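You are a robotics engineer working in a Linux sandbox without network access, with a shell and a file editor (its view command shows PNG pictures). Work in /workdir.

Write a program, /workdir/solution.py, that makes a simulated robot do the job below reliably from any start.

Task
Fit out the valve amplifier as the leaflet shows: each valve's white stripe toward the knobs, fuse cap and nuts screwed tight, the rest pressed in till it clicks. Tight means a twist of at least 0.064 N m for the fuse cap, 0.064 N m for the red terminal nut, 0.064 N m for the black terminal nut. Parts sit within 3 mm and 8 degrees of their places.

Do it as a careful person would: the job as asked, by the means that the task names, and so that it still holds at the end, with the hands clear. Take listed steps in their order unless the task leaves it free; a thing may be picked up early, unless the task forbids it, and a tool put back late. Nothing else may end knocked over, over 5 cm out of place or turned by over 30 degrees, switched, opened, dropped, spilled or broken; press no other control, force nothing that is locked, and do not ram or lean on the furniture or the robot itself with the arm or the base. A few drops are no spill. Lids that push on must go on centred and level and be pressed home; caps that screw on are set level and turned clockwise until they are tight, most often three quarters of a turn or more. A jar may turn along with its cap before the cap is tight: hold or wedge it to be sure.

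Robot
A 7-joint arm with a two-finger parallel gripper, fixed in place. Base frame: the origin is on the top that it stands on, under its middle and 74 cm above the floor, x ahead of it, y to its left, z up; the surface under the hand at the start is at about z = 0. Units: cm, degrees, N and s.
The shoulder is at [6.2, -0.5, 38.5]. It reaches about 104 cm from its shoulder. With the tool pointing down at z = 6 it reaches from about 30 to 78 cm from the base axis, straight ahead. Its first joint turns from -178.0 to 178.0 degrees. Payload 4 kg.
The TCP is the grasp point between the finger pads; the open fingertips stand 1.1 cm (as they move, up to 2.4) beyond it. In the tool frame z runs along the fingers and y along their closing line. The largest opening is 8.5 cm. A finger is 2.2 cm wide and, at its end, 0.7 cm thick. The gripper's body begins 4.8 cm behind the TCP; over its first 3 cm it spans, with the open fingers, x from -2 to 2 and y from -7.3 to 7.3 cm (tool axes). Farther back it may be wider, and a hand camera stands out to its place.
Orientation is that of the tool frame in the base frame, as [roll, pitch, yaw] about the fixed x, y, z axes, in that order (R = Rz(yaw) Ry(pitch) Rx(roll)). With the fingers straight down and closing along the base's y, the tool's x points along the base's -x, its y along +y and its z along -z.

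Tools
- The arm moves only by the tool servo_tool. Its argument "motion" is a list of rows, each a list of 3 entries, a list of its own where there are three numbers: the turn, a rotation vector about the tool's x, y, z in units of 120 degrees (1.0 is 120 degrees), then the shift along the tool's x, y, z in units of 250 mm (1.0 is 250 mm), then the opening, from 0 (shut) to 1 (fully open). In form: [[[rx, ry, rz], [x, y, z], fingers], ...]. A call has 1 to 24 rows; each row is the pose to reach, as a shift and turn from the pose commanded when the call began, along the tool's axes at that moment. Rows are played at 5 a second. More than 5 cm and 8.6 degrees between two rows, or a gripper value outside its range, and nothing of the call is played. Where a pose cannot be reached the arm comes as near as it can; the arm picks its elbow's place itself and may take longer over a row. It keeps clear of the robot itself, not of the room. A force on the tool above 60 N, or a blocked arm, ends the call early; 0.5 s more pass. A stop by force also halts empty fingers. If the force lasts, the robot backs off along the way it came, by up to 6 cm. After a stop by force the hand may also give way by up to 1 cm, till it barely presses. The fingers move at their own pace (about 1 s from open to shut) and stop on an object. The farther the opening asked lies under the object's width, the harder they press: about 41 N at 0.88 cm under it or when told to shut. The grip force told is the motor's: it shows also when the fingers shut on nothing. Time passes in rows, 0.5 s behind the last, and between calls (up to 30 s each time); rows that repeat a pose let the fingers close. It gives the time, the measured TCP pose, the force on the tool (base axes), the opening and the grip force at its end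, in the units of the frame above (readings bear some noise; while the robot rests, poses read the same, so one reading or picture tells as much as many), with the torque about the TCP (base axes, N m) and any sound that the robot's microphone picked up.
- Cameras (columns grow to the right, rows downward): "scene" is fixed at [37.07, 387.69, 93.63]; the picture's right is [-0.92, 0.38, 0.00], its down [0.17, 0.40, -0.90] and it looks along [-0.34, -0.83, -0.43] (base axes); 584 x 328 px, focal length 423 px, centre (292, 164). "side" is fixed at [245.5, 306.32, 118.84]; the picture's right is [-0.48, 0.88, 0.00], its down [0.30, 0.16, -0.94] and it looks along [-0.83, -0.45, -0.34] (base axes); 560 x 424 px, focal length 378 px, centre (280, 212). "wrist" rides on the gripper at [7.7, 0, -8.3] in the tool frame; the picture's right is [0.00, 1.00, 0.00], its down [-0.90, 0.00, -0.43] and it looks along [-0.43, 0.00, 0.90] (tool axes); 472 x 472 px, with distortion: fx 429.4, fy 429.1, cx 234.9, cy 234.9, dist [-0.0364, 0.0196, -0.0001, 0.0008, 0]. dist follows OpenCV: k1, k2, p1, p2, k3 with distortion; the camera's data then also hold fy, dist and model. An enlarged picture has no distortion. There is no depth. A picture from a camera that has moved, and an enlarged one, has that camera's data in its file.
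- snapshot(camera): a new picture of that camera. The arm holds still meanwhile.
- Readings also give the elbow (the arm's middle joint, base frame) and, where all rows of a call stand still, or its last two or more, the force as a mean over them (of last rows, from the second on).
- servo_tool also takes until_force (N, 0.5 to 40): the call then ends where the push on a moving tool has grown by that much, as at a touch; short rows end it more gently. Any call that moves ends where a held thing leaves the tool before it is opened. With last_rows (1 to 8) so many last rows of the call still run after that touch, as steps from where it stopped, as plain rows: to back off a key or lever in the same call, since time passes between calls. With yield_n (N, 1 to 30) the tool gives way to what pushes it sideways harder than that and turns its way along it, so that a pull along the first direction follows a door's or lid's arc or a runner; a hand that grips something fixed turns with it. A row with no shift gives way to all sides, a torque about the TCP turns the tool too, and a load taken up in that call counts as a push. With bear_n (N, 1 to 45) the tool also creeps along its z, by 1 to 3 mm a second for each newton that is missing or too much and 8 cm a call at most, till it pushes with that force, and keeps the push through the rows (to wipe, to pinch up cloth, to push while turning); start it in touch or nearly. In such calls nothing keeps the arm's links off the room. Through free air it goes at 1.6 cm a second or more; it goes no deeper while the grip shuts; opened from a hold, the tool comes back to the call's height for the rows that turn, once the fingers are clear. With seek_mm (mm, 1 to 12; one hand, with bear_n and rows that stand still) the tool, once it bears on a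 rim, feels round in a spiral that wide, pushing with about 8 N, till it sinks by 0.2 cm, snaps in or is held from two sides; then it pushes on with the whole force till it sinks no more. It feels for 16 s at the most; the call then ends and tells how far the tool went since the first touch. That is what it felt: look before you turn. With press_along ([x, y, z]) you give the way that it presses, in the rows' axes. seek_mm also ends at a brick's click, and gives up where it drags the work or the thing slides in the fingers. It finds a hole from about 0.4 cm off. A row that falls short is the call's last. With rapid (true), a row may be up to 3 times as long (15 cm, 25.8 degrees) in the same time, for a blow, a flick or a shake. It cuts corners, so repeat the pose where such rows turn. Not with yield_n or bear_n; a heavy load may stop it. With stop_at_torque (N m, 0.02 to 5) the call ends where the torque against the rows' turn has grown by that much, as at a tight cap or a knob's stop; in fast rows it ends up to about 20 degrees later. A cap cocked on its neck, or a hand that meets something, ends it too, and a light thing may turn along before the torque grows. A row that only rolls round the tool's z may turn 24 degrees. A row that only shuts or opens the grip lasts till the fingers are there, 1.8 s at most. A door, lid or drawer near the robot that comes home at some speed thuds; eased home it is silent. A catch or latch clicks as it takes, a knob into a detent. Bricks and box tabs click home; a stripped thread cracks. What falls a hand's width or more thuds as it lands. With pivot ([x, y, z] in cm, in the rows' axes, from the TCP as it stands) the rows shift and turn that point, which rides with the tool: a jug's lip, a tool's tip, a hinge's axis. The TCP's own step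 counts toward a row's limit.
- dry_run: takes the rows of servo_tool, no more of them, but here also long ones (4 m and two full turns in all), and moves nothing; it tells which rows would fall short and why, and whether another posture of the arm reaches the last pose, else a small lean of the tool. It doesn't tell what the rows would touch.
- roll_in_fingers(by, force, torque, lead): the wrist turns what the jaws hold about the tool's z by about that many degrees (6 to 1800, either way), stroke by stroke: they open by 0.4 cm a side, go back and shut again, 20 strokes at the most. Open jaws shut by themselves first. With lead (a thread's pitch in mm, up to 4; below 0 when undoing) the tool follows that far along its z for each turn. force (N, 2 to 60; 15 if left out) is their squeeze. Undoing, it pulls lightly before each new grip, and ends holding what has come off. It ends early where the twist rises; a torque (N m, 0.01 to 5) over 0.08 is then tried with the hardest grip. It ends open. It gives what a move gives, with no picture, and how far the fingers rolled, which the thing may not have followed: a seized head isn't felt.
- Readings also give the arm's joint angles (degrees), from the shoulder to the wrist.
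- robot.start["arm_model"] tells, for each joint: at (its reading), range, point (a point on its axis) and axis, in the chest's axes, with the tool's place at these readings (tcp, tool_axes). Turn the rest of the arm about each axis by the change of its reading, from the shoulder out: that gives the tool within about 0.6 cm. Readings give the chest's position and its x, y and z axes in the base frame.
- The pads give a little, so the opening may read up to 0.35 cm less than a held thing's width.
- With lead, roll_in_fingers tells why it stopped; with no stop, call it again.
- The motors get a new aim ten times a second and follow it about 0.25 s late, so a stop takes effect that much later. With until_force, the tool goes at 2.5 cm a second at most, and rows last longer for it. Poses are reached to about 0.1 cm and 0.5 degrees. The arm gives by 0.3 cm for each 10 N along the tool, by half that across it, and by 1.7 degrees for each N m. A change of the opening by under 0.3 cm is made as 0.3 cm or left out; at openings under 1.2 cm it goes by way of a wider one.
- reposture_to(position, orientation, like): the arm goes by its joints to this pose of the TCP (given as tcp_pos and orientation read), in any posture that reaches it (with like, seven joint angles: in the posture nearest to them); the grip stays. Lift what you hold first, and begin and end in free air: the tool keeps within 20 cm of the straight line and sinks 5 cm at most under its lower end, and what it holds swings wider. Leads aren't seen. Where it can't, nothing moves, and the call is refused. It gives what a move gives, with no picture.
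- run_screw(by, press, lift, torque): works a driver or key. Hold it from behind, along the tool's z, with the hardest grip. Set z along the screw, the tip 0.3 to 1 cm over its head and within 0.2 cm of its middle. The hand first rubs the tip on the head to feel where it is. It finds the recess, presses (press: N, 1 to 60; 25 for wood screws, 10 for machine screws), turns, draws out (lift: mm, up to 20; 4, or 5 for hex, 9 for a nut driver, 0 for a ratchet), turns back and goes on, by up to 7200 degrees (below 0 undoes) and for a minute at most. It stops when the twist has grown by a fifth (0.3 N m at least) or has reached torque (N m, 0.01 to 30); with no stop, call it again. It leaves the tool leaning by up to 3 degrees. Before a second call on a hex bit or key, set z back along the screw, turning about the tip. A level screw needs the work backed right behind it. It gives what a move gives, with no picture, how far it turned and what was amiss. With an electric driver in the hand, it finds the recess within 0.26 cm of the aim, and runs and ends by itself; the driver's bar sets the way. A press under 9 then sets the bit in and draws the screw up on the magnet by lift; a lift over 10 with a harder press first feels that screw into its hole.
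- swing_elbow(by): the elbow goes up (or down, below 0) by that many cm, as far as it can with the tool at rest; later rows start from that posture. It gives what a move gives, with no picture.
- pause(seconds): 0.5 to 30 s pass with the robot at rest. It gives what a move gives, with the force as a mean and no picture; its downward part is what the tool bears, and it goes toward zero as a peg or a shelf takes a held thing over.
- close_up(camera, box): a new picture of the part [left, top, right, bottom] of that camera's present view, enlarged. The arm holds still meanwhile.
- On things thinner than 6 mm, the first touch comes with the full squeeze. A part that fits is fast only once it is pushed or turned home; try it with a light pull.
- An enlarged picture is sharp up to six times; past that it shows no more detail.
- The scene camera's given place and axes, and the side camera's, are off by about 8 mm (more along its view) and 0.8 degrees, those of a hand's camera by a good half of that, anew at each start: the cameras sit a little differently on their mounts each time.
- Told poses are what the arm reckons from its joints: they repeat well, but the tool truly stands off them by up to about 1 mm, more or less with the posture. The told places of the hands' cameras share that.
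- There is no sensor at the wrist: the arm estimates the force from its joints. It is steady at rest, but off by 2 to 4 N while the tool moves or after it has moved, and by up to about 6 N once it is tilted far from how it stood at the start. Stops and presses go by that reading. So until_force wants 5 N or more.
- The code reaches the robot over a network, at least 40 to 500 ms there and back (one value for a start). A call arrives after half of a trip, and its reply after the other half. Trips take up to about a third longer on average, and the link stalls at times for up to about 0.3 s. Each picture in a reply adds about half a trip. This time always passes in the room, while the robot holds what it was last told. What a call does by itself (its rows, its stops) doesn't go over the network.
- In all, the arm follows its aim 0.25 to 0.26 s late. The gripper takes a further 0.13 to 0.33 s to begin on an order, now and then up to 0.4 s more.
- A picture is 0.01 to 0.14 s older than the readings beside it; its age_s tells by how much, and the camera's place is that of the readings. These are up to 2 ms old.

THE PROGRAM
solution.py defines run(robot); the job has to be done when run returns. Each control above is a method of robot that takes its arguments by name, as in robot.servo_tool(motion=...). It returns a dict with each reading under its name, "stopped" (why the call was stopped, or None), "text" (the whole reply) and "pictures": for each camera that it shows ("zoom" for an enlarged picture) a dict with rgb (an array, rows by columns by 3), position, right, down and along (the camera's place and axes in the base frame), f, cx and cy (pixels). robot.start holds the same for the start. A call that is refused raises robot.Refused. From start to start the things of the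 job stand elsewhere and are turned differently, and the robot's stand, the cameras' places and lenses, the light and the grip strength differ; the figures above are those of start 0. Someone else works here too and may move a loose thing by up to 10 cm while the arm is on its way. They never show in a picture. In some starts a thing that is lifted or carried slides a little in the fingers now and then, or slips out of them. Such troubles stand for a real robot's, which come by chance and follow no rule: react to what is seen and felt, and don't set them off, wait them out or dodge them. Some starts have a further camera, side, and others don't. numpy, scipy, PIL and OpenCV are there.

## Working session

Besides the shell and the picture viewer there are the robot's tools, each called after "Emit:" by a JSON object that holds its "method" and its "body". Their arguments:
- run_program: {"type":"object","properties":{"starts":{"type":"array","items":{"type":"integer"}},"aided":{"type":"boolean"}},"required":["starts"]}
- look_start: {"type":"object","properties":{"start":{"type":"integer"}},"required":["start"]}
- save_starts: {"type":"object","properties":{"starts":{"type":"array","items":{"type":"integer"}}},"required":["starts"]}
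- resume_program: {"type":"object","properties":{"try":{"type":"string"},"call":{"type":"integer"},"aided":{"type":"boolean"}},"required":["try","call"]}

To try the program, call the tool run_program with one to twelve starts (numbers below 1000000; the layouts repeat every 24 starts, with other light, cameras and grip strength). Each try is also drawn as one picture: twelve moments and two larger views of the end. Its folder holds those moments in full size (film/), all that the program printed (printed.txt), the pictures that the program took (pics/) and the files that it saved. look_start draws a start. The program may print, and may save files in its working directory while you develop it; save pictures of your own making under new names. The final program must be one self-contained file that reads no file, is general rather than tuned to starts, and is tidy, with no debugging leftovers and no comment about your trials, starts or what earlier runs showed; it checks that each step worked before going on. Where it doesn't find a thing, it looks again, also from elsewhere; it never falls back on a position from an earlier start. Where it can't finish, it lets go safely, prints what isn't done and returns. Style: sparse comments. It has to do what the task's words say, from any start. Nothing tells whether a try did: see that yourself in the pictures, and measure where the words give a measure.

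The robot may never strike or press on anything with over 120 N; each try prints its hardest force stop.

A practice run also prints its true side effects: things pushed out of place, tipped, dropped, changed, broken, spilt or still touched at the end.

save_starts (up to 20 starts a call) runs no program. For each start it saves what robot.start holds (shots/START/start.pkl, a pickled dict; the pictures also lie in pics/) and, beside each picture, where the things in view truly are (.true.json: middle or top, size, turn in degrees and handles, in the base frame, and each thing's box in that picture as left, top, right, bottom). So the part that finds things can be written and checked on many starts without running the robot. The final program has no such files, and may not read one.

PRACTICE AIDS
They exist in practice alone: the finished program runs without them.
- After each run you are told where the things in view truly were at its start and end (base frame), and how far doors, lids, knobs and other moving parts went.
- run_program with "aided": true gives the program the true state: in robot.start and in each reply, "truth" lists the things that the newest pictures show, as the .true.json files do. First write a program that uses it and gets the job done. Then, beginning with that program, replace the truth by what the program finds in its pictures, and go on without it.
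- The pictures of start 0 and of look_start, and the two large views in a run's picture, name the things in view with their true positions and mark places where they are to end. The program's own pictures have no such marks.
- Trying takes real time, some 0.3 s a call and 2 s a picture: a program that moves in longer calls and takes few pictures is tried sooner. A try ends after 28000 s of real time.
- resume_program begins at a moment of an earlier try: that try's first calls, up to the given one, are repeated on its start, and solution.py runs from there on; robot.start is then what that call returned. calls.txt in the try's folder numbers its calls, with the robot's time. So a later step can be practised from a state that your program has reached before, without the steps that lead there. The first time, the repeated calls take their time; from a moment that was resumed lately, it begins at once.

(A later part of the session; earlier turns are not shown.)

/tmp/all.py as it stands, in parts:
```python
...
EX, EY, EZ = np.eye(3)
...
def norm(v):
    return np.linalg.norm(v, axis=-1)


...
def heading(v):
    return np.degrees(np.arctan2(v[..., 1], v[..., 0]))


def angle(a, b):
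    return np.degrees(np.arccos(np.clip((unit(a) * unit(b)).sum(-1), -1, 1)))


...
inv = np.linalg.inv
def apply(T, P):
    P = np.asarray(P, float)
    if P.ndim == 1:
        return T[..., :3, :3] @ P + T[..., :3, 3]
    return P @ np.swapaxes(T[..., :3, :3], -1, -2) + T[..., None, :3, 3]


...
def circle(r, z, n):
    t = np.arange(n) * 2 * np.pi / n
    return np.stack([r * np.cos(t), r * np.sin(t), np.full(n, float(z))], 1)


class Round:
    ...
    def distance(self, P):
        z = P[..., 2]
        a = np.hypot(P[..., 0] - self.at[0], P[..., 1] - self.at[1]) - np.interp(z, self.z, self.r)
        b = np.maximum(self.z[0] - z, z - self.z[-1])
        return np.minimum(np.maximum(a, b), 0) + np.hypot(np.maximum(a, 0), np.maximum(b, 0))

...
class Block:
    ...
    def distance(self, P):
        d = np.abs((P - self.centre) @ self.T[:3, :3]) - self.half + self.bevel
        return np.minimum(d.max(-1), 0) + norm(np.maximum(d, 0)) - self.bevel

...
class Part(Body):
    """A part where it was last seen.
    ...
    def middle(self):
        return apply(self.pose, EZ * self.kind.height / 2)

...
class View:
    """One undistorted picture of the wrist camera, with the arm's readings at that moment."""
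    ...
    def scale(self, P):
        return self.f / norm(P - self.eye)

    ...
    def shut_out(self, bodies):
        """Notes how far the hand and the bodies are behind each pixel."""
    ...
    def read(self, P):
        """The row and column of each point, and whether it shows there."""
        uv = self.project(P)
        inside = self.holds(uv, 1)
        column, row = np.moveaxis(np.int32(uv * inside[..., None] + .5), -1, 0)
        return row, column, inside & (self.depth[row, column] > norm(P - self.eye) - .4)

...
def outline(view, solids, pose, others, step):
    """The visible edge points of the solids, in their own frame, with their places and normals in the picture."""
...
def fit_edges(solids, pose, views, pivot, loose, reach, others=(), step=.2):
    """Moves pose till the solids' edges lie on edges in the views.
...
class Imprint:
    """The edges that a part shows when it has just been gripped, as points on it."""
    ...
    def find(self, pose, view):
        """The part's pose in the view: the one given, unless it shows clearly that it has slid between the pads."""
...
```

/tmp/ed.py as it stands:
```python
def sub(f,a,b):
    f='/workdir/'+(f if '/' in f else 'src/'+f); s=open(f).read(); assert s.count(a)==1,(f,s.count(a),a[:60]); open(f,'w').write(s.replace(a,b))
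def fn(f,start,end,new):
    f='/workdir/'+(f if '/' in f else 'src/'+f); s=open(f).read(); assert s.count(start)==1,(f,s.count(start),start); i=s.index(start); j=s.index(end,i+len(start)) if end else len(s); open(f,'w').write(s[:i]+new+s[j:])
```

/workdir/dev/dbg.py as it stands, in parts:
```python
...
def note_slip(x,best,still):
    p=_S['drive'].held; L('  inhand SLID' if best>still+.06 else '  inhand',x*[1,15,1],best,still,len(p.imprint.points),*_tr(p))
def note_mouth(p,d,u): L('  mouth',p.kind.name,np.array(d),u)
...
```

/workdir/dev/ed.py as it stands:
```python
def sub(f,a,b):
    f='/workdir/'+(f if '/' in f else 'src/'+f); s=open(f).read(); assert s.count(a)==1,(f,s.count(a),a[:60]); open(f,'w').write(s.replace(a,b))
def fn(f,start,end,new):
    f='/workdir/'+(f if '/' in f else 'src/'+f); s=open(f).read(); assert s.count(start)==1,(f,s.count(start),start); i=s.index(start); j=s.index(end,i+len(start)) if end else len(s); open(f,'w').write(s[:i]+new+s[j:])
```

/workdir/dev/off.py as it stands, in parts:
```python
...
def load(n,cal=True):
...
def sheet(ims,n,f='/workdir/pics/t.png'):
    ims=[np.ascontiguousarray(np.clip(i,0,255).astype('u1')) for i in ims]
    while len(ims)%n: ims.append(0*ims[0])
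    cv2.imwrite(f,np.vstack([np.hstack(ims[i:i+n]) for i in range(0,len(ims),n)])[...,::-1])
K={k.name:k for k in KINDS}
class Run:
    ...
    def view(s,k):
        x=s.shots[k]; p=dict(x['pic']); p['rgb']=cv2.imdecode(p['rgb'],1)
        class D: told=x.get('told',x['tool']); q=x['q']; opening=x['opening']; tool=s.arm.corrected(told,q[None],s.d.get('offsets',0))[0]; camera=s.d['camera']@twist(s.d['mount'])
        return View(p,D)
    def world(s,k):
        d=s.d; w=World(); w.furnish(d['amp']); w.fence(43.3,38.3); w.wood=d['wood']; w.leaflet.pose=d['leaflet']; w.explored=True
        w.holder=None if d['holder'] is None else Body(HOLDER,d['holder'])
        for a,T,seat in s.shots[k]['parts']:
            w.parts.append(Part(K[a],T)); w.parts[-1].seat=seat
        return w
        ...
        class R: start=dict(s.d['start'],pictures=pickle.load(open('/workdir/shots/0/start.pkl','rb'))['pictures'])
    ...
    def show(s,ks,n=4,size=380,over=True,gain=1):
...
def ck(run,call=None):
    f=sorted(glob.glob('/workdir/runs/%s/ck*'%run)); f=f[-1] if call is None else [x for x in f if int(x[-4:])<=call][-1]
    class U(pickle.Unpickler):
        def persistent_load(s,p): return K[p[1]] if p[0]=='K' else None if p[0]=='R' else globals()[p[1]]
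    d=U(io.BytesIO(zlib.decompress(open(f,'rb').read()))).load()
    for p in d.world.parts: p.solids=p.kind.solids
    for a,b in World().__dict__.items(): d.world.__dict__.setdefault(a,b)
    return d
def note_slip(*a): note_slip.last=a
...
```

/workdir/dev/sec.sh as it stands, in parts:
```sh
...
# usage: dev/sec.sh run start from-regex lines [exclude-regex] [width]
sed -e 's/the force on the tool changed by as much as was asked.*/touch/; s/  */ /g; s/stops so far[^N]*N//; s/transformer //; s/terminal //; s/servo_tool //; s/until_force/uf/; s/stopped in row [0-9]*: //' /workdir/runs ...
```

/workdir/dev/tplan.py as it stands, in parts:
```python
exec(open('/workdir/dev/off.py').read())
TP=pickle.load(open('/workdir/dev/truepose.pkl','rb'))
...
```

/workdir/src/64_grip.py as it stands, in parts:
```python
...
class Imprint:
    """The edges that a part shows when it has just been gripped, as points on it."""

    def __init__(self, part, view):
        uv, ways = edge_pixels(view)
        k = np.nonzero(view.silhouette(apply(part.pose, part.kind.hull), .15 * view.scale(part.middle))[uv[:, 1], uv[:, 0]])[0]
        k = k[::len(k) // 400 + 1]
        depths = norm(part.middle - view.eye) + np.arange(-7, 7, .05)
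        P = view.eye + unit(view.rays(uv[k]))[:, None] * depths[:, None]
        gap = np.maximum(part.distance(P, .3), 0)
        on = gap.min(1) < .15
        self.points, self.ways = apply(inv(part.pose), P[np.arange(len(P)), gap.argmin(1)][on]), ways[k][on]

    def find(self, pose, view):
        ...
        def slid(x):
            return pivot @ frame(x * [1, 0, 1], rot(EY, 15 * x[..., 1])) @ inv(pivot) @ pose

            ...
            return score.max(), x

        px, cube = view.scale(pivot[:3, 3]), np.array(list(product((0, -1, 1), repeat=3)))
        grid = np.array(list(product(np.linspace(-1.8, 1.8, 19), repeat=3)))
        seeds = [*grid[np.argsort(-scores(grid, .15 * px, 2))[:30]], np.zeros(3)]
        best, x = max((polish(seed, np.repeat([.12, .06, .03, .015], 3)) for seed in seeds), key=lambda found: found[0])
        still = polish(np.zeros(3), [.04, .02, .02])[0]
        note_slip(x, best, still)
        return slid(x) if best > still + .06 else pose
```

View /workdir/pics/t.png

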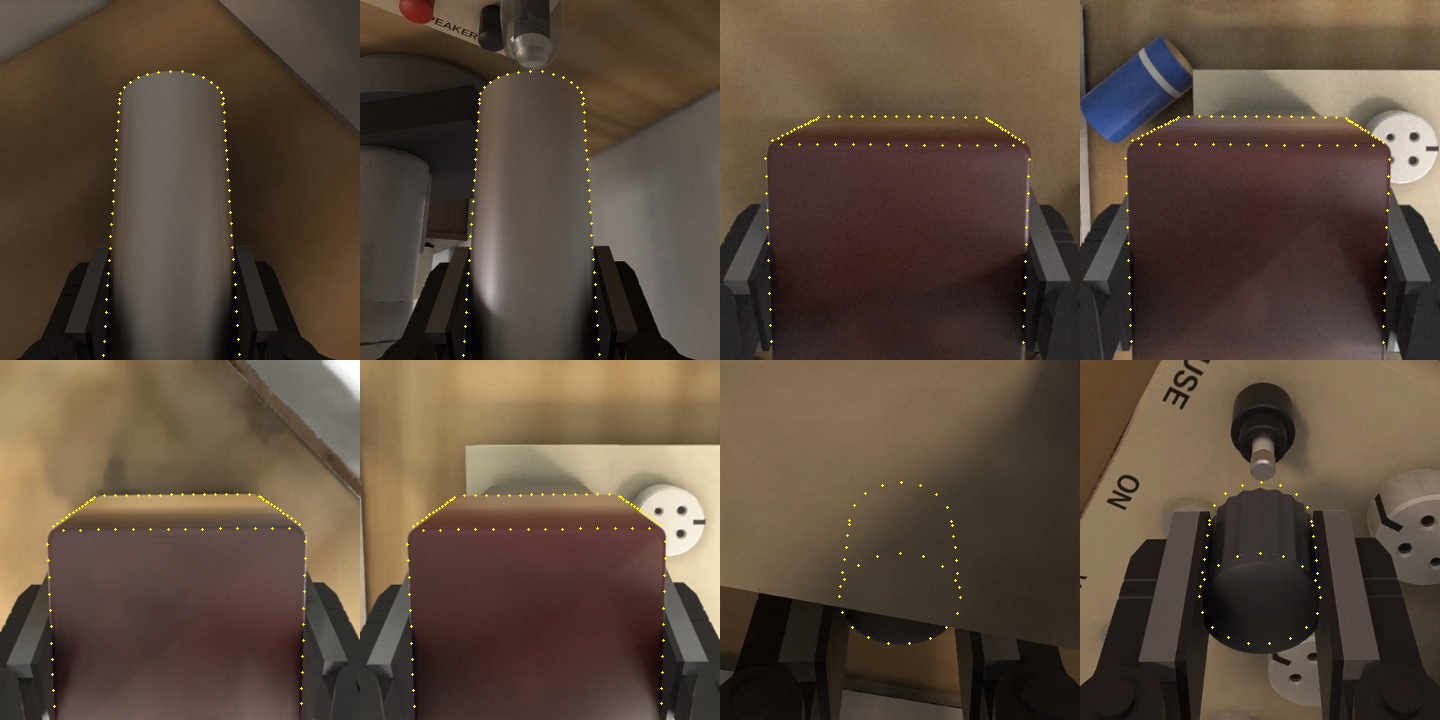

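```bash
cd /workdir && export OMP_NUM_THREADS=1 OPENBLAS_NUM_THREADS=1 && cat > dev/mkimp.py <<'E'
exec(open('/workdir/dev/off.py').read())
cases=[]
def true(s,T,kind):
    c=apply(T,EZ*kind.height/2); tt=[t for t in s['truth'] or [] if t['name']==kind.name]
    if not tt: return None
    t=min(tt,key=lambda t:norm(c-t['centre'])); return np.array(t['centre']),t['tilt']
def pack(R,k):
    v=R.view(k); d=dict(v.__dict__); d['rgb']=R.shots[k]['pic']['rgb']; return d
for f in sorted(glob.glob('/workdir/runs/0[23][0-9]_*/data.pkl')):
    r=f.split('/')[3]
    if r[:3] not in('028','030','032','039'): continue
    try: R=Run(r+'/'*0)
    except Exception as e: print(r,e); continue
    if R.dir.split('/')[-1]!=r: R.dir='/workdir/runs/'+r
    ref=None
    for k,s in enumerate(R.shots):
        if not s['held']: ref=None; continue
        kind=K[s['held'][0]]
        if ref is None or ref[0]!=kind.name: ref=(kind.name,s['held'][1],k,s['pic']['f']); continue
        if abs(s['pic']['f']/ref[3]-1)>.15: continue
        a,b=pack(R,ref[2]),pack(R,k)
        t0,t1=true(R.shots[ref[2]],a['tool']@ref[1],kind),true(s,b['tool']@ref[1],kind)
        if t0 and t1: cases.append(dict(run=r,k=k,kind=kind.name,grasp=ref[1],a=a,b=b,t0=t0,t1=t1))
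pickle.dump(cases,open('/tmp/impcases.pkl','wb')); print(len(cases))
E
python3 dev/mkimp.py; ls -la /tmp/impcases.pkl
cat > dev/timp.py <<'E'
exec(open('/workdir/dev/off.py').read())
tag,half=sys.argv[1],int(sys.argv[2])
if os.path.exists('/tmp/v_%s.py'%tag): exec(open('/tmp/v_%s.py'%tag).read())
def un(d):
    v=View.__new__(View); v.__dict__.update(d); v.rgb=cv2.imdecode(d['rgb'],1); return v
out=[]
for i,c in enumerate(pickle.load(open('/tmp/impcases.pkl','rb'))):
    if i%2!=half: continue
    kind=K[c['kind']]; a,b=un(c['a']),un(c['b']); p=Part(kind,a.tool@c['grasp']); q=Part(kind,b.tool@c['grasp'])
    e0=norm(q.middle-c['t1'][0])+.05*abs(q.tilt-c['t1'][1])
    if e0>2.5: continue
    if os.environ.get('SUB') and i not in pickle.load(open('/tmp/impsub.pkl','rb')): continue
    q.pose=Imprint(p,a).find(q.pose,b); x,best,still=note_slip.last
    z=Part(kind,x if np.shape(x)==(4,4) else q.pose)
    out.append(dict(i=i,run=c['run'],k=c['k'],kind=c['kind'],e0=e0,e=norm(q.middle-c['t1'][0])+.05*abs(q.tilt-c['t1'][1]),d=q.middle-c['t1'][0],x=x,best=best,still=still))
pickle.dump(out,open('/tmp/imp_%s_%d.pkl'%(tag,half),'wb'))
E
cat > dev/simp.py <<'E'
import pickle,sys,numpy as np
np.set_printoptions(precision=2,suppress=True)
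for tag in sys.argv[1:]:
    o=sum([pickle.load(open('/tmp/imp_%s_%d.pkl'%(tag,h),'rb')) for h in (0,1)],[])
    e0,e=np.array([[c['e0'],c['e']] for c in o]).T
    print(tag,len(o),'before>.4',(e0>.4).sum(),'after>.4',(e>.4).sum(),'>.7',(e>.7).sum(),'worsened',(e>e0+.2).sum(),'mean',e.mean().round(3))
    if tag==sys.argv[-1]:
        for c in o:
            if c['e']>.5: print(' ',c['i'],c['run'][:3],c['kind'][-9:],'%.2f>%.2f'%(c['e0'],c['e']),c['x'],'%.2f %.2f'%(c['best'],c['still']))
E
time (python3 dev/timp.py v0 0 & python3 dev/timp.py v0 1; wait); python3 dev/simp.py v0
```

```text
919
-rw-r--r-- 1 agent agent 101879272 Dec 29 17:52 /tmp/impcases.pkl
v0 902 before>.4 68 after>.4 34 >.7 18 worsened 16 mean 0.154
  66 028 ium valve 0.80>0.80 [-0.02 -0.01  0.01] 0.32 0.31
  170 030 ve shield 0.76>0.76 [-0.01 -0.03 -0.03] 0.52 0.52
  234 032 mer cover 0.13>2.40 [-0.41 -0.54  1.88] 0.45 0.36
  236 032 mer cover 0.08>2.22 [-0.38 -0.54  1.79] 0.42 0.34
  242 032 fuse cap 0.36>1.41 [-0.73  0.01  0.81] 0.20 0.11
  260 032 ve shield 0.66>0.66 [ 0.03  0.   -0.03] 0.44 0.43
  334 032 rge valve 0.54>0.54 [ 0.03  0.   -0.01] 0.29 0.28
  346 032 fuse cap 0.60>1.72 [ 0.39 -0.31  0.95] 0.30 0.17
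  348 032 minal nut 2.21>2.21 [-0.4  -2.1   1.36] 0.09 0.05
  350 032 minal nut 2.27>2.27 [-0.59 -2.01  1.65] 0.10 0.05
  368 032 ve shield 0.11>1.33 [-1.23 -0.03  0.14] 0.31 0.13
  370 032 mer cover 0.09>2.10 [ 0.82 -1.28  1.06] 0.18 0.11
  410 032 fuse cap 0.71>0.58 [ 0.2  -0.03  0.2 ] 0.30 0.16
  450 039 mer cover 0.08>2.14 [-0.4  -0.43  1.75] 0.39 0.33
  454 039 mer cover 0.46>0.65 [-0.32 -0.6   0.22] 0.55 0.20
  468 039 fuse cap 0.78>1.95 [ 0.43 -0.35  1.25] 0.25 0.11
  119 030 all valve 0.60>0.60 [0.   0.   0.01] 0.36 0.36
  235 032 mer cover 0.08>2.25 [-0.8  -0.66  1.68] 0.40 0.32
  259 032 ve shield 0.66>0.66 [ 0.06  0.03 -0.  ] 0.45 0.44
  349 032 minal nut 2.33>2.33 [-0.2  -0.04  0.07] 0.08 0.07
  367 032 ve shield 0.07>0.94 [-0.81  0.23 -0.13] 0.26 0.14
  371 032 mer cover 0.15>2.28 [ 0.74 -1.27  1.38] 0.20 0.13
  455 039 mer cover 0.46>0.74 [-0.3  -0.59  0.2 ] 0.55 0.20
  841 039 fuse cap 0.17>0.57 [-0.33  0.12 -0.5 ] 0.29 0.00
  843 039 fuse cap 0.20>0.95 [-0.59  0.72 -0.23] 0.22 0.00
real	6m1.775s
user	11m8.232s
sys	0m38.793s
```

```bash
cd /workdir && export OMP_NUM_THREADS=1 OPENBLAS_NUM_THREADS=1 && python3 - <<'E'
import pickle,numpy as np
o=sum([pickle.load(open('/tmp/imp_v0_%d.pkl'%h,'rb')) for h in (0,1)],[])
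s={c['i'] for c in o if c['e0']>.25 or c['e']>.25 or c['best']>c['still']+.03 or c['i']%7==0 or ('shield' in c['kind'] or 'cover' in c['kind']) and c['i']%3==0}
print(len(s)); pickle.dump(s,open('/tmp/impsub.pkl','wb'))
for h in (0,1): pickle.dump([c for c in o if c['i'] in s and c['i']%2==h],open('/tmp/imp_s0_%d.pkl'%h,'wb'))
E
cat > /tmp/v_base.py <<'E'
_I=Imprint.__init__
def model_points(part,view,snap=True):
    px=view.scale(part.middle)
    P,uv,normal=outline(view,part.solids,part.pose,[],np.clip(part.kind.radius/20,.04,.12))
    ways=np.int32(np.round(heading(normal)/22.5))%8
    return P,ways,uv,normal
E
cat /tmp/v_base.py > /tmp/v_v1.py; cat >> /tmp/v_v1.py <<'E'
def _i(s,part,view):
    _I(s,part,view); P,w,_,_=model_points(part,view); s.points=np.vstack([s.points,P]); s.ways=np.r_[s.ways,w]
Imprint.__init__=_i
E
cat /tmp/v_base.py > /tmp/v_v2.py; cat >> /tmp/v_v2.py <<'E'
def _i(s,part,view):
    view.shut_out([])
    pose=fit_edges(part.solids,part.pose,[view],view.tool,[.1,.05,.1,.3,1,.3],.15,step=.12)[0]
    P,w,_,_=model_points(Part(part.kind,pose),view); s.points=apply(inv(part.pose)@pose,P); s.ways=w
Imprint.__init__=_i
E
for t in v1 v2; do (SUB=1 python3 dev/timp.py $t 0 & SUB=1 python3 dev/timp.py $t 1; wait); done; python3 dev/simp.py s0 v1; python3 dev/simp.py v2
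```

```text
293
s0 293 before>.4 68 after>.4 34 >.7 18 worsened 16 mean 0.254
v1 293 before>.4 68 after>.4 22 >.7 10 worsened 6 mean 0.208
  66 028 ium valve 0.80>0.80 [-0.03 -0.01  0.01] 0.26 0.26
  170 030 ve shield 0.76>0.76 [-0.01 -0.01  0.  ] 0.30 0.30
  260 032 ve shield 0.66>0.66 [0.03 0.01 0.  ] 0.36 0.36
  308 032 fuse 0.05>3.42 [ 1.59 -1.68  2.14] 0.28 0.20
  334 032 rge valve 0.54>0.54 [0.23 0.18 0.22] 0.21 0.19
  346 032 fuse cap 0.60>1.85 [ 0.28 -0.29  1.12] 0.24 0.13
  348 032 minal nut 2.21>2.21 [-0.44 -2.02  1.38] 0.11 0.06
  350 032 minal nut 2.27>2.27 [-0.55 -2.    1.59] 0.12 0.06
  410 032 fuse cap 0.71>0.57 [ 0.26  0.21 -0.07] 0.24 0.14
  454 039 mer cover 0.46>0.78 [-0.18 -0.58 -0.01] 0.49 0.26
  468 039 fuse cap 0.78>2.78 [-0.06 -0.26  2.12] 0.22 0.11
  119 030 all valve 0.60>0.60 [0.06 0.16 0.27] 0.29 0.27
  259 032 ve shield 0.66>0.66 [ 0.03  0.   -0.03] 0.37 0.36
  261 032 ve shield 0.74>0.53 [ 0.22 -0.17 -0.05] 0.32 0.15
  349 032 minal nut 2.33>2.33 [-0.12 -0.11 -0.01] 0.13 0.12
  455 039 mer cover 0.46>0.87 [-0.17 -0.58 -0.04] 0.48 0.27
v2 293 before>.4 68 after>.4 35 >.7 13 worsened 13 mean 0.252
  66 028 ium valve 0.80>0.80 [-0.45 -0.38 -0.51] 0.26 0.22
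  186 030 ve shield 1.49>1.49 [ 0.   -0.07  0.13] 0.30 0.30
  308 032 fuse 0.05>2.97 [ 2.04 -1.69  1.24] 0.22 0.15
  334 032 rge valve 0.54>1.42 [-0.78 -0.16  1.18] 0.18 0.09
  348 032 minal nut 2.21>1.88 [-0.19 -0.6   0.02] 0.17 0.07
  350 032 minal nut 2.27>1.67 [-0.05 -0.8  -0.07] 0.17 0.08
  426 032 all valve 0.40>2.84 [ 1.07 -0.37  2.01] 0.35 0.27
  454 039 mer cover 0.46>0.65 [-0.4  -0.08  0.97] 0.50 0.32
  482 039 all valve 0.51>0.73 [-0.36  0.18  0.22] 0.31 0.25
  484 039 all valve 0.55>0.55 [-0.31 -0.06  2.14] 0.29 0.25
  119 030 all valve 0.60>0.60 [ 0.13 -0.14 -0.05] 0.36 0.33
  185 030 ve shield 1.45>1.45 [ 0.06 -0.12 -0.06] 0.30 0.29
  343 032 fuse 0.09>2.85 [ 0.91 -1.81  1.71] 0.32 0.20
  349 032 minal nut 2.33>2.33 [-0.07 -0.2  -0.04] 0.18 0.17
  455 039 mer cover 0.46>0.73 [-0.43 -0.08  1.03] 0.52 0.32
  483 039 all valve 0.55>0.55 [-0.29  0.16  0.12] 0.30 0.25
  783 039 fuse 0.11>3.46 [ 1.6  -1.66  2.22] 0.29 0.15
```

```bash
cd /workdir && export OMP_NUM_THREADS=1 OPENBLAS_NUM_THREADS=1 && cat > /tmp/a.py <<'E'
exec(open('/workdir/dev/off.py').read())
C=pickle.load(open('/tmp/impcases.pkl','rb')); ims=[]
def un(d):
    v=View.__new__(View); v.__dict__.update(d); v.rgb=cv2.imdecode(d['rgb'],1); return v
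for i in (308,346,468,66,454,260):
    c=C[i]; print(i,c['run'],c['k'],c['kind'],apply(c['a']['tool']@c['grasp'],EZ*K[c['kind']].height/2)-c['t0'][0],apply(c['b']['tool']@c['grasp'],EZ*K[c['kind']].height/2)-c['t1'][0],c['t1'][1],round(angle(c['b']['tool'][:3,2],-EZ)))
    for d in 'ab':
        v=un(c[d]); im=np.ascontiguousarray(cv2.resize(v.rgb,(300,300)))
        for p in outline(v,K[c['kind']].solids,v.tool@c['grasp'],[],.3)[1]: cv2.circle(im,tuple(np.int32(p*300/v.rgb.shape[0])),1,(255,255,0),-1)
        ims.append(im)
sheet(ims,4)
E
python3 /tmp/a.py
```

```text
308 032_start41 64 fuse [ 0.01 -0.05 -0.01] [ 0.02 -0.04  0.01] 0 0
346 032_start42 75 fuse cap [ 0.03 -0.02 -0.02] [-0.06  0.09 -0.02] 0 0
468 039_start101 144 fuse cap [ 0.1  -0.01 -0.03] [-0.15  0.22  0.06] 0 0
66 028_start33 167 medium valve [ 0.05  0.03 -0.38] [-0.29  0.34 -0.07] 7 60
454 039_start101 51 transformer cover [ 0.04  0.03 -0.05] [-0.02  0.01  0.42] 7 28
260 032_start36 182 valve shield [-0.09  0.1  -0.42] [ 0.23 -0.37  0.04] 5 45
```

View /workdir/pics/t.png

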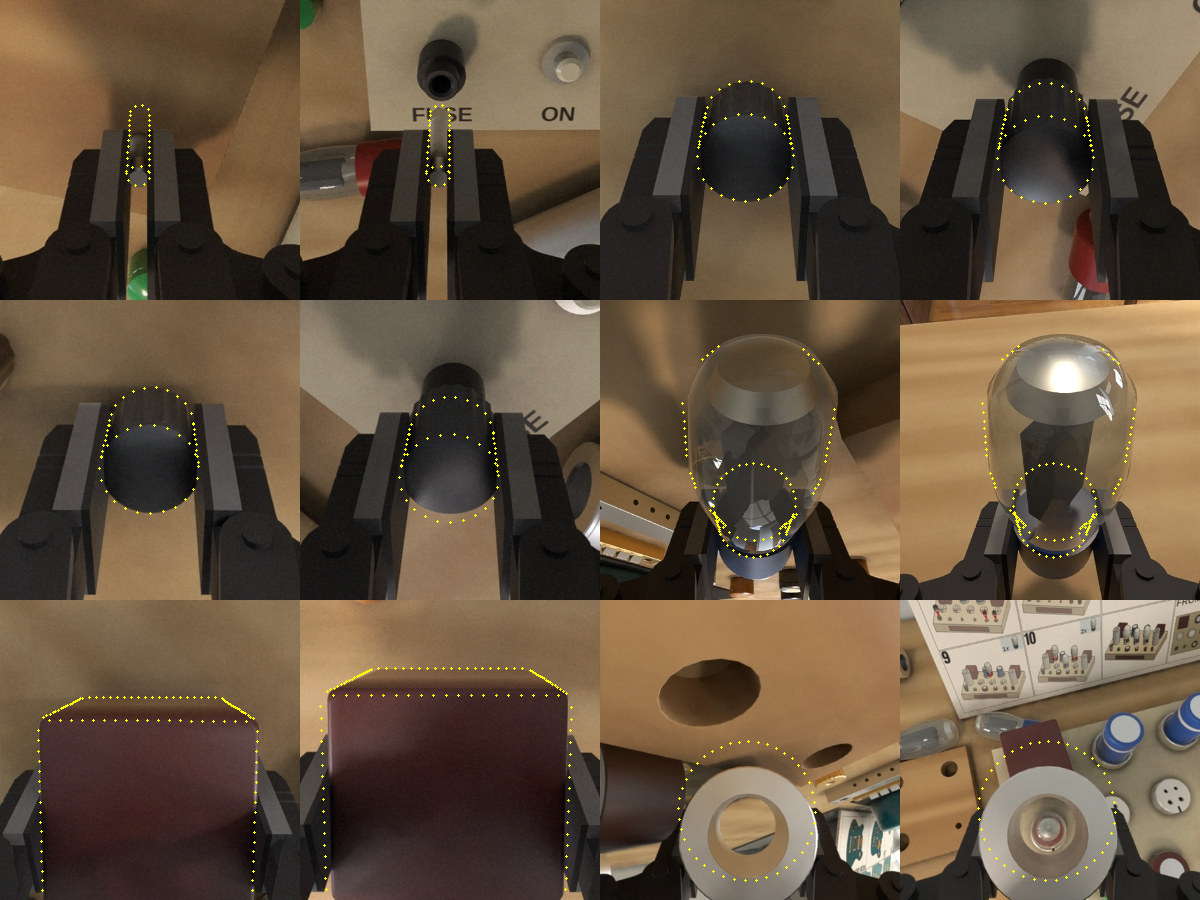

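```bash
cd /workdir && python3 - <<'E'
exec(open('dev/ed.py').read())
sub('64_grip.py','''    """The edges that a part shows when it has just been gripped, as points on it."""''','''    """The edges that a part shows when it has just been gripped, and those that its shape gives, as points on it."""''')
sub('64_grip.py','''        self.points, self.ways = apply(inv(part.pose), P[np.arange(len(P)), gap.argmin(1)][on]), ways[k][on]
''','''        shape, _, normals = outline(view, part.solids, part.pose, [], np.clip(part.kind.radius / 20, .04, .12))
        self.points = np.vstack([apply(inv(part.pose), P[np.arange(len(P)), gap.argmin(1)][on]), shape])
        self.ways = np.r_[ways[k][on], np.int32(np.round(heading(normals) / 22.5)) % 8]
''')
sub('64_grip.py','return slid(x) if best > still + .06 else pose','return slid(x) if best > max(still + .06, .15 + .1 * norm(x)) else pose')
sub('dev/dbg.py',"if best>still+.06 else","if best>max(still+.06,.15+.1*norm(x)) else")
E
for s in 99 100 106 111 97 103; do echo "== $s"; grep -E "EXAMINE|has moved|where it was" runs/039_start$s/log.txt | grep -B1 -A2 -E "has moved|where it was" | sed 's/  */ /g; s/ score.*//; s/transformer //; s/^\[[0-9]* /[/' | cut -c1-90; done; grep -B8 -A3 "where it was" runs/039_start97/log.txt | sed 's/  */ /g' | cut -c1-130
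```

```text
== 99
[c60 p28] EXAMINE cover [ 18.59 -33.51 2.9 ]
[c65 p29] TROUBLE the cover has moved
[c71 p31] EXAMINE cover [ 18.44 -33.69 2.89] NONE
[c77 p34] EXAMINE cover [ 15.58 -39.54 2.9 ]
== 100
[c113 p35] EXAMINE cover [ 52.58 -12.77 2.9 ]
[c119 p36] TROUBLE the cover has moved
[c125 p38] EXAMINE cover [ 52.71 -12.7 2.9 ] NONE
[c133 p41] EXAMINE cover [ 61.13 -12.35 2.9 ]
== 106
[c154 p41] EXAMINE cover [16. 57.06 2.87]
[c158 p42] TROUBLE the cover has moved
[c164 p44] EXAMINE cover [16.05 57.07 2.87] NONE
[c177 p49] EXAMINE cover [14.51 62.63 2.9 ]
== 111
[c106 p35] EXAMINE cover [ 10.79 -44.97 2.9 ]
[c110 p36] TROUBLE the cover has moved
[c117 p38] EXAMINE cover [ 10.68 -45.39 2.91] NONE
[c123 p41] EXAMINE cover [ 14.56 -38.93 2.9 ]
== 97
[c1481 p184] EXAMINE valve shield [ 43.29 -11.38 2.06]
[c1506 p188] TROUBLE the amplifier isn't where it was
[c1533 p194] EXAMINE valve shield [13.02 61.04 4.87]
[c1573 p201] EXAMINE medium valve [27.06 57.08 1.84]
== 103
[2345 c1481 p184] mouth valve shield [ 0. -0.01] 1
[2345 c1481 p184] refit valve shield 0.5 share 0.9 err [-0.09 -0.1 -0.02] tilt 90.3 90 yaw 55.2 -91.0
[2345 c1481 p184] refit valve shield 0.15 share 0.87 err [-0.09 -0.1 -0.03] tilt 90.0 90 yaw 89.2 -91.0
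[2345 c1481 p184] EXAMINE valve shield [ 43.29 -11.38 2.06] score 1.27 err [-0.09 -0.1 -0.03] tilt 90.0 90 yaw 89.2 -91.0 False
[2346 c1481 p184] plan 13.5 goal [30.6 5.77 5.64] 0 hold [1.26 0. 7.66] lean 20/70 open 2.2 2.2
[2351 c1485 p185] refit valve shield 0.2 share 0.98 err [-0.03 -0.06 -0.03] tilt 90.0 90 yaw 89.5 -91.0
[2355 c1492 p186] took w 4.0 4.1
[2368 c1505 p187] inhand [0. 0.15 0.02] 0.66 0.66 387 err [-0.02 0. 0.04] tilt 0.1 0 yaw -59.6 110.0
[2369 c1506 p188] TROUBLE the amplifier isn't where it was
[2371 c1507 p189] inhand [0. 0.15 0.02] 0.66 0.66 387 err [-0.02 0. 0.04] tilt 0.1 0 yaw -59.6 110.0
[2372 c1507 p189] replan 2.11
[2386 c1514 p190] inhand [ 0.01 0.07 -0.02] 0.61 0.61 387 err [ 0.01 -0.15 -0.03] tilt 0.1 0 yaw 89.9 -101.0
```

```bash
cd /workdir && grep -h -o "heard: [a-z, ]*" runs/0[23]*/log.txt | sed 's/ stopped.*//; s/ *$//' | sort | uniq -c; grep -l "heard: pop" runs/0[23]*/log.txt; grep -h -A3 -B1 "heard: pop" runs/0[23][0-8]*/log.txt | sed 's/  */ /g' | cut -c1-150 | head -30; echo; grep -h "press .* 4[0-9]\.[0-9] $" runs/039*/log.txt | awk '{print $5,$6}' | sort | uniq -c
```

```text
      4 heard: pop
      4 heard: pop stops so far
    310 heard: snap
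      9 heard: snap stops so far
     38 heard: thud
      4 heard: thud, thud
      1 heard: thud, thud, thud
runs/023_start7/log.txt
runs/028_start24/log.txt
runs/039_start103/log.txt
runs/039_start98/log.txt
[1472 c763 p92] servo_tool {'until_force': 35} [33.57, -0.65, 8.24] F [-1.6, 2.6, 35.1] w 1.73 heard: snap
[1475 c764 p92] servo_tool {} [33.55, -0.65, 8.33] F [-0.4, 2.2, -0.1] w 3.04 heard: pop
[1476 c766 p93] FITTED lamp lens True dz -0.76 err [-0.02 0.05 -0.01] tilt 0.0 0 yaw -134.9 151.0
[1476 c766 p93] STEP large knob (-3.3, -6.8)
[1486 c773 p95] refit large knob 0.5 share 0.92 err [ 0.07 0.04 -0.04] tilt 0.0 0 yaw 0.0 137.0
--
[1522 c796 p98] TROUBLE stopped in row 9: the force on the tool passed its limit at 60 N (the readings are from after the stop); the commanded pose is
[1524 c797 p98] servo_tool {} [29.6, -5.34, 17.15] F [0.4, 2.0, 0.9] w 3.36 heard: pop stops so far: 1, the hardest at 60 N
[1524 c798 p99] inhand share 0.96 d [-0.25 0.01 -0.35] ang -0.4 err [-0. -0.04 -0.51] tilt 0.4 0 yaw -104.0 36.0
[1524 c798 p99] replan None
[1524 c798 p99] replan None
--
[1619 c861 p110] TROUBLE stopped in row 10: the force on the tool passed its limit at 65 N (the readings are from after the stop); the commanded pose 
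[1620 c862 p110] servo_tool {} [25.36, -9.5, 17.15] F [-0.8, 0.2, 1.5] w 2.39 heard: pop stops so far: 2, the hardest at 65 N
[1621 c863 p111] inhand share 0.98 d [ 0.09 0.01 -0.87] ang 0.17 err [ 0.03 0.02 -0.97] tilt 0.9 0 yaw 44.4 -30.0
[1621 c863 p111] replan None
[1621 c863 p111] replan None
--
[1646 c883 p114] servo_tool {} [25.11, -9.42, 8.72] F [-1.3, 0.7, 1.7] w 2.39 stops so far: 2, the hardest at 65 N
[1647 c884 p114] servo_tool {} [25.1, -9.45, 16.53] F [0.3, 1.7, 0.6] w 2.39 heard: pop stops so far: 2, the hardest at 65 N
[1647 c884 p114] took w 2.39 2.38
[1648 c885 p114] reposture_to {} [25.15, -9.54, 16.5] F [0.1, 1.4, 0.9] w 2.39 stops so far: 2, the hardest at 65 N
[1650 c886 p114] servo_tool {'until_force': 10} [25.16, -9.38, 11.9] F [-0.3, 1.2, 1.3] w 2.39 stops so far: 2, the hardest at 65 N
--
[1671 c894 p116] TROUBLE stopped in row 9: the force on the tool passed its limit at 60 N (the readings are from after the stop); the commanded pose i
[1672 c895 p116] servo_tool {} [25.07, -9.38, 17.13] F [-1.1, 1.0, 0.4] w 2.39 heard: pop stops so far: 3, the hardest at 65 N
[1673 c896 p117] inhand share 0.96 d [-0.1 0.01 -0.6 ] ang -0.27 err [-0.04 0.12 -0.67] tilt 0.6 0 yaw 45.4 -29.0
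[1673 c896 p117] replan None
[1673 c896 p117] replan None
--

      2 capacitor 11.17
```

```bash
cd /workdir && grep -E "TROUBLE|EXAMINE|STEP|thud|left the" runs/039_start100/log.txt | sed -n '/STEP fuse/,$p' | sed 's/  */ /g; s/^\[[0-9]* /[/' | cut -c1-130 | head -14; export OMP_NUM_THREADS=1; python3 - <<'E'
exec(open('/workdir/dev/off.py').read())
R=Run('039_start100')
ks=[k for k,s in enumerate(R.shots) if s['held'] and s['held'][0]=='fuse']; k=ks[0]; print(ks)
R.show([k-3,k-2,k-1,k+1,k+27,k+28],3,400)
E
```

```text
[c476 p88] STEP fuse (-14, -6.8)
[c481 p90] EXAMINE fuse [34.39 37.22 1.6 ] score 1 err [-0.07 0.03 -0.01] tilt 0.0 0 yaw -90.0 -90.0 False
[c496 p92] servo_tool {} [34.33, 37.2, 18.3] F [-1.6, -1.5, 0.9] w 0.0 stopped in row 5: the held thing left the tool; the command
[c496 p92] TROUBLE the fuse slipped out
[c537 p111] STEP fuse (-14, -6.8)
[c544 p113] EXAMINE fuse [49.49 64.83 0.3 ] NONE
[c550 p116] EXAMINE fuse [52.97 66.68 0.3 ] score 0.93 err [18.55 29.37 -0.54] tilt 87.8 0 yaw -162.3 -125.0 False
[c562 p117] TROUBLE the grip on the fuse failed
[c563 p117] servo_tool {} [50.48, 66.22, 10.18] F [1.7, -1.6, 0.8] w 0.0 stopped in row 3: the held thing left the tool; the comma
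[c563 p117] STEP fuse (-14, -6.8)
[c568 p119] EXAMINE fuse [52.88 66.5 1.06] score 0.69 err [17.22 28.4 -0.56] tilt 90.1 0 yaw -164.4 -125.0 False
[c580 p120] TROUBLE the grip on the fuse failed
[c581 p120] servo_tool {} [51.53, 66.13, 9.39] F [-1.8, -2.9, 0.3] w 0.0 stopped in row 3: the held thing left the tool; the comma
[c581 p120] STEP fuse (-14, -6.8)
[91]
```

View /workdir/pics/t.png

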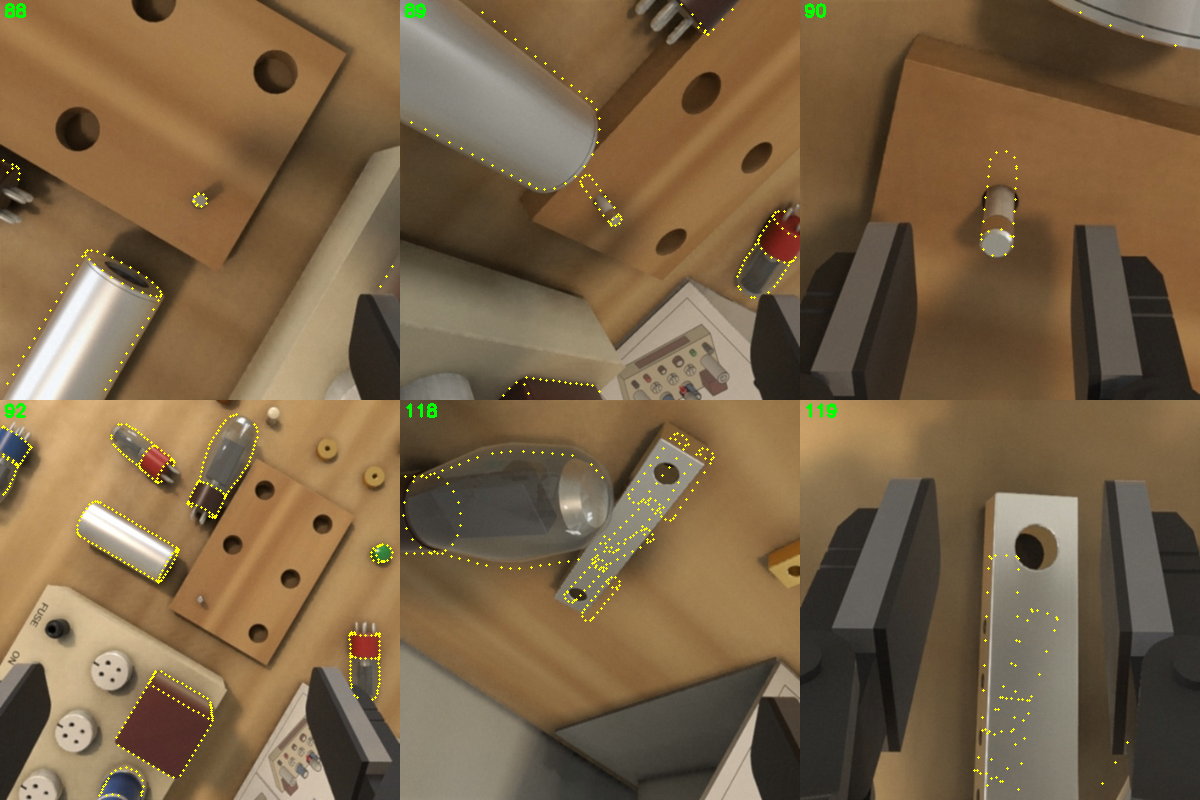

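```bash
cd /workdir && grep -B12 -A12 "heard: pop" runs/039_start103/log.txt | sed 's/the force on the tool changed by as much as was asked.*/touch/; s/  */ /g; s/^\[[0-9]* /[/; s/transformer //' | cut -c1-150
```

```text
[c447 p81] servo_tool {'until_force': 7} [33.41, -19.27, 10.99] F [-1.9, -0.5, 1.7] w 3.4 stopped in row 5: touch
[c447 p81] felt in [ 0.03 -0.03 0.02] F [-1.9 -0.5 1.7] 
[c448 p81] press capacitor 10.97 6.8 
[c449 p81] press capacitor 10.96 12.3 
[c450 p81] servo_tool {} [33.36, -19.24, 10.88] F [-2.6, 0.1, 14.8] w 3.4 heard: snap
[c450 p81] press capacitor 10.87 14.8 snap
[c454 p82] FITTED capacitor True dz 0.0 err [-0. 0.02 0.03] tilt 0.0 0 yaw -135.0 136.0
[c454 p82] STEP fuse (-14, -6.8)
[c461 p84] refit fuse 0.5 share 0.92 err [0.02 0.07 0.01] tilt 0.0 0 yaw -133.6 -134.0
[c461 p84] refit fuse 0.15 share 0.92 err [0.02 0.07 0.01] tilt 0.0 0 yaw -133.6 -134.0
[c461 p84] EXAMINE fuse [49.72 2.41 1.59] score 1 err [0.02 0.07 0.01] tilt 0.0 0 yaw -133.6 -134.0 False
[c461 p84] plan 2.3 goal [36.92 2.75 5.83] 0 hold [-0. 0. 4.81] lean 0/0 open 2.2 2.2
[c463 p84] reposture_to {} [49.53, -8.74, 15.93] F [-2.6, -0.8, -1.2] w 2.8 heard: pop
[c467 p85] refit fuse 0.2 share 0.94 err [0.02 0.12 0.01] tilt 0.0 0 yaw -133.6 -134.0
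[c476 p86] took w 0.64 0.6
[c485 p87] inhand [0. 0. 0.] 0.33 0.33 183 err [0. 0.05 0.02] tilt 0.1 1 yaw -164.6 -165.0
[c486 p88] amp shift [-0.04 -0.03 0. ]
[c490 p88] felt in [ 0.01 0. -0.03] F [-1.1 -0.8 4.5] 
[c493 p89] refit fuse 0.2 share 0.98 err [0.06 0.14 0.04] tilt 0.0 0 yaw -135.0 -165.0
[c494 p90] FITTED fuse True dz 0.0 err [0.02 0.05 0.03] tilt 0.0 0 yaw -135.0 -165.0
[c494 p90] STEP fuse cap (-14, -6.8)
[c501 p92] refit fuse cap 0.5 share 0.99 err [-0.03 -0. 0.01] tilt 0.0 0 yaw 0.0 157.0
[c501 p92] refit fuse cap 0.15 share 0.99 err [-0.02 -0.01 -0.01] tilt 0.0 0 yaw 0.0 157.0
[c501 p92] refit black terminal nut 0.5 share 0.38 [ 28.79 -50.54 1.72] 0.0
[c501 p92] EXAMINE fuse cap [ 29.02 -51.12 0.85] score 0.87 err [-0.02 -0.01 -0.01] tilt 0.0 0 yaw 0.0 157.0 False
```

```bash
cd /workdir && export OMP_NUM_THREADS=1; grep -n -E "^ *46[0-6]\b|^46[0-6]" runs/039_start103/calls.txt | cut -c1-260; python3 - <<'E'
exec(open('/workdir/dev/off.py').read())
R=Run('039_start103'); d=ck('039_start103',454)
for k in (82,83,84): s=R.shots[k]; print(k,s['call'],s['q'],s['tool'][:3,3],s['tool'][:3,2],s['opening'])
for p in d.world.parts:
    if p.seat: print(p.kind.name,p.middle)
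for k in (81,83,84,86,88):
    print(k,[(t['name'][-6:],t['centre'],t['yaw']) for t in R.shots[k]['truth'] if 'cover' in t['name'] or 'capac' in t['name']])
E
```

```text
460:460 1020.4 s reposture_to
461:461 1020.8 s close_up
462:462 1026.1 s servo_tool
463:463 1027.5 s reposture_to
464:464 1031.8 s reposture_to
465:465 1033.3 s reposture_to
466:466 1039.1 s servo_tool
82 457 [ -3.7  37.7  20.9 120.7 -67.5  41.7 139.8] [48.11 -0.23 15.41] [ 0.21  0.38 -0.9 ] 8.52
83 461 [-31.5  60.2  14.8 100.1 -64.   70.9  87. ] [49.44 -8.24 10.92] [ 0.25  0.74 -0.63] 8.52
84 467 [  2.4  48.6  -0.8 108.3   2.   23.2  86.9] [49.77  2.39  6.44] [-0. -0. -1.] 2.8
transformer cover [45.06 -7.5   8.53]
transformer cover [ 27.39 -25.19   8.53]
capacitor [ 39.05 -13.52   8.73]
capacitor [ 33.4  -19.18   8.73]
81 [(' cover', [45.0, -7.6, 8.5], -135.0), (' cover', [27.4, -25.3, 8.5], -136.0), ('acitor', [33.4, -19.2, 8.7], 136.0), ('acitor', [39.0, -13.6, 8.7], -43.0)]
83 [(' cover', [45.0, -7.6, 8.5], -135.0), (' cover', [27.4, -25.3, 8.5], -136.0), ('acitor', [33.4, -19.2, 8.7], 136.0), ('acitor', [39.0, -13.6, 8.7], -43.0)]
84 [(' cover', [45.0, -7.5, 8.6], -134.0), (' cover', [27.4, -25.2, 8.5], -136.0), ('acitor', [33.4, -19.2, 8.7], 136.0), ('acitor', [39.0, -13.6, 8.7], -43.0)]
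86 [(' cover', [45.0, -7.5, 8.6], -134.0), (' cover', [27.4, -25.2, 8.5], -136.0), ('acitor', [33.4, -19.2, 8.7], 136.0), ('acitor', [39.0, -13.6, 8.7], -43.0)]
88 [(' cover', [45.0, -7.5, 8.6], -134.0), (' cover', [27.4, -25.2, 8.5], -136.0), ('acitor', [33.4, -19.2, 8.7], 136.0), ('acitor', [39.0, -13.6, 8.7], -43.0)]
```

```bash
cd /workdir && export OMP_NUM_THREADS=1; python3 - <<'E'
exec(open('/workdir/dev/off.py').read())
ims=[]
for s in (97,98,99,100,101,102,103,106,109):
    d=ck('039_start%d'%s,100); w=d.world
    im=np.dstack([w.open_bench*90]*3).astype('u1'); im[w.clutter.taken]=(255,255,255)
    for p in w.parts: im[p.distance(w.cells+EZ*p.middle[2])<0]=(0,200,0)
    ims.append(cv2.resize(im[::-1],None,fx=1.4,fy=1.4,interpolation=0))
sheet(ims,3)
E
```

```text
(no output)
```

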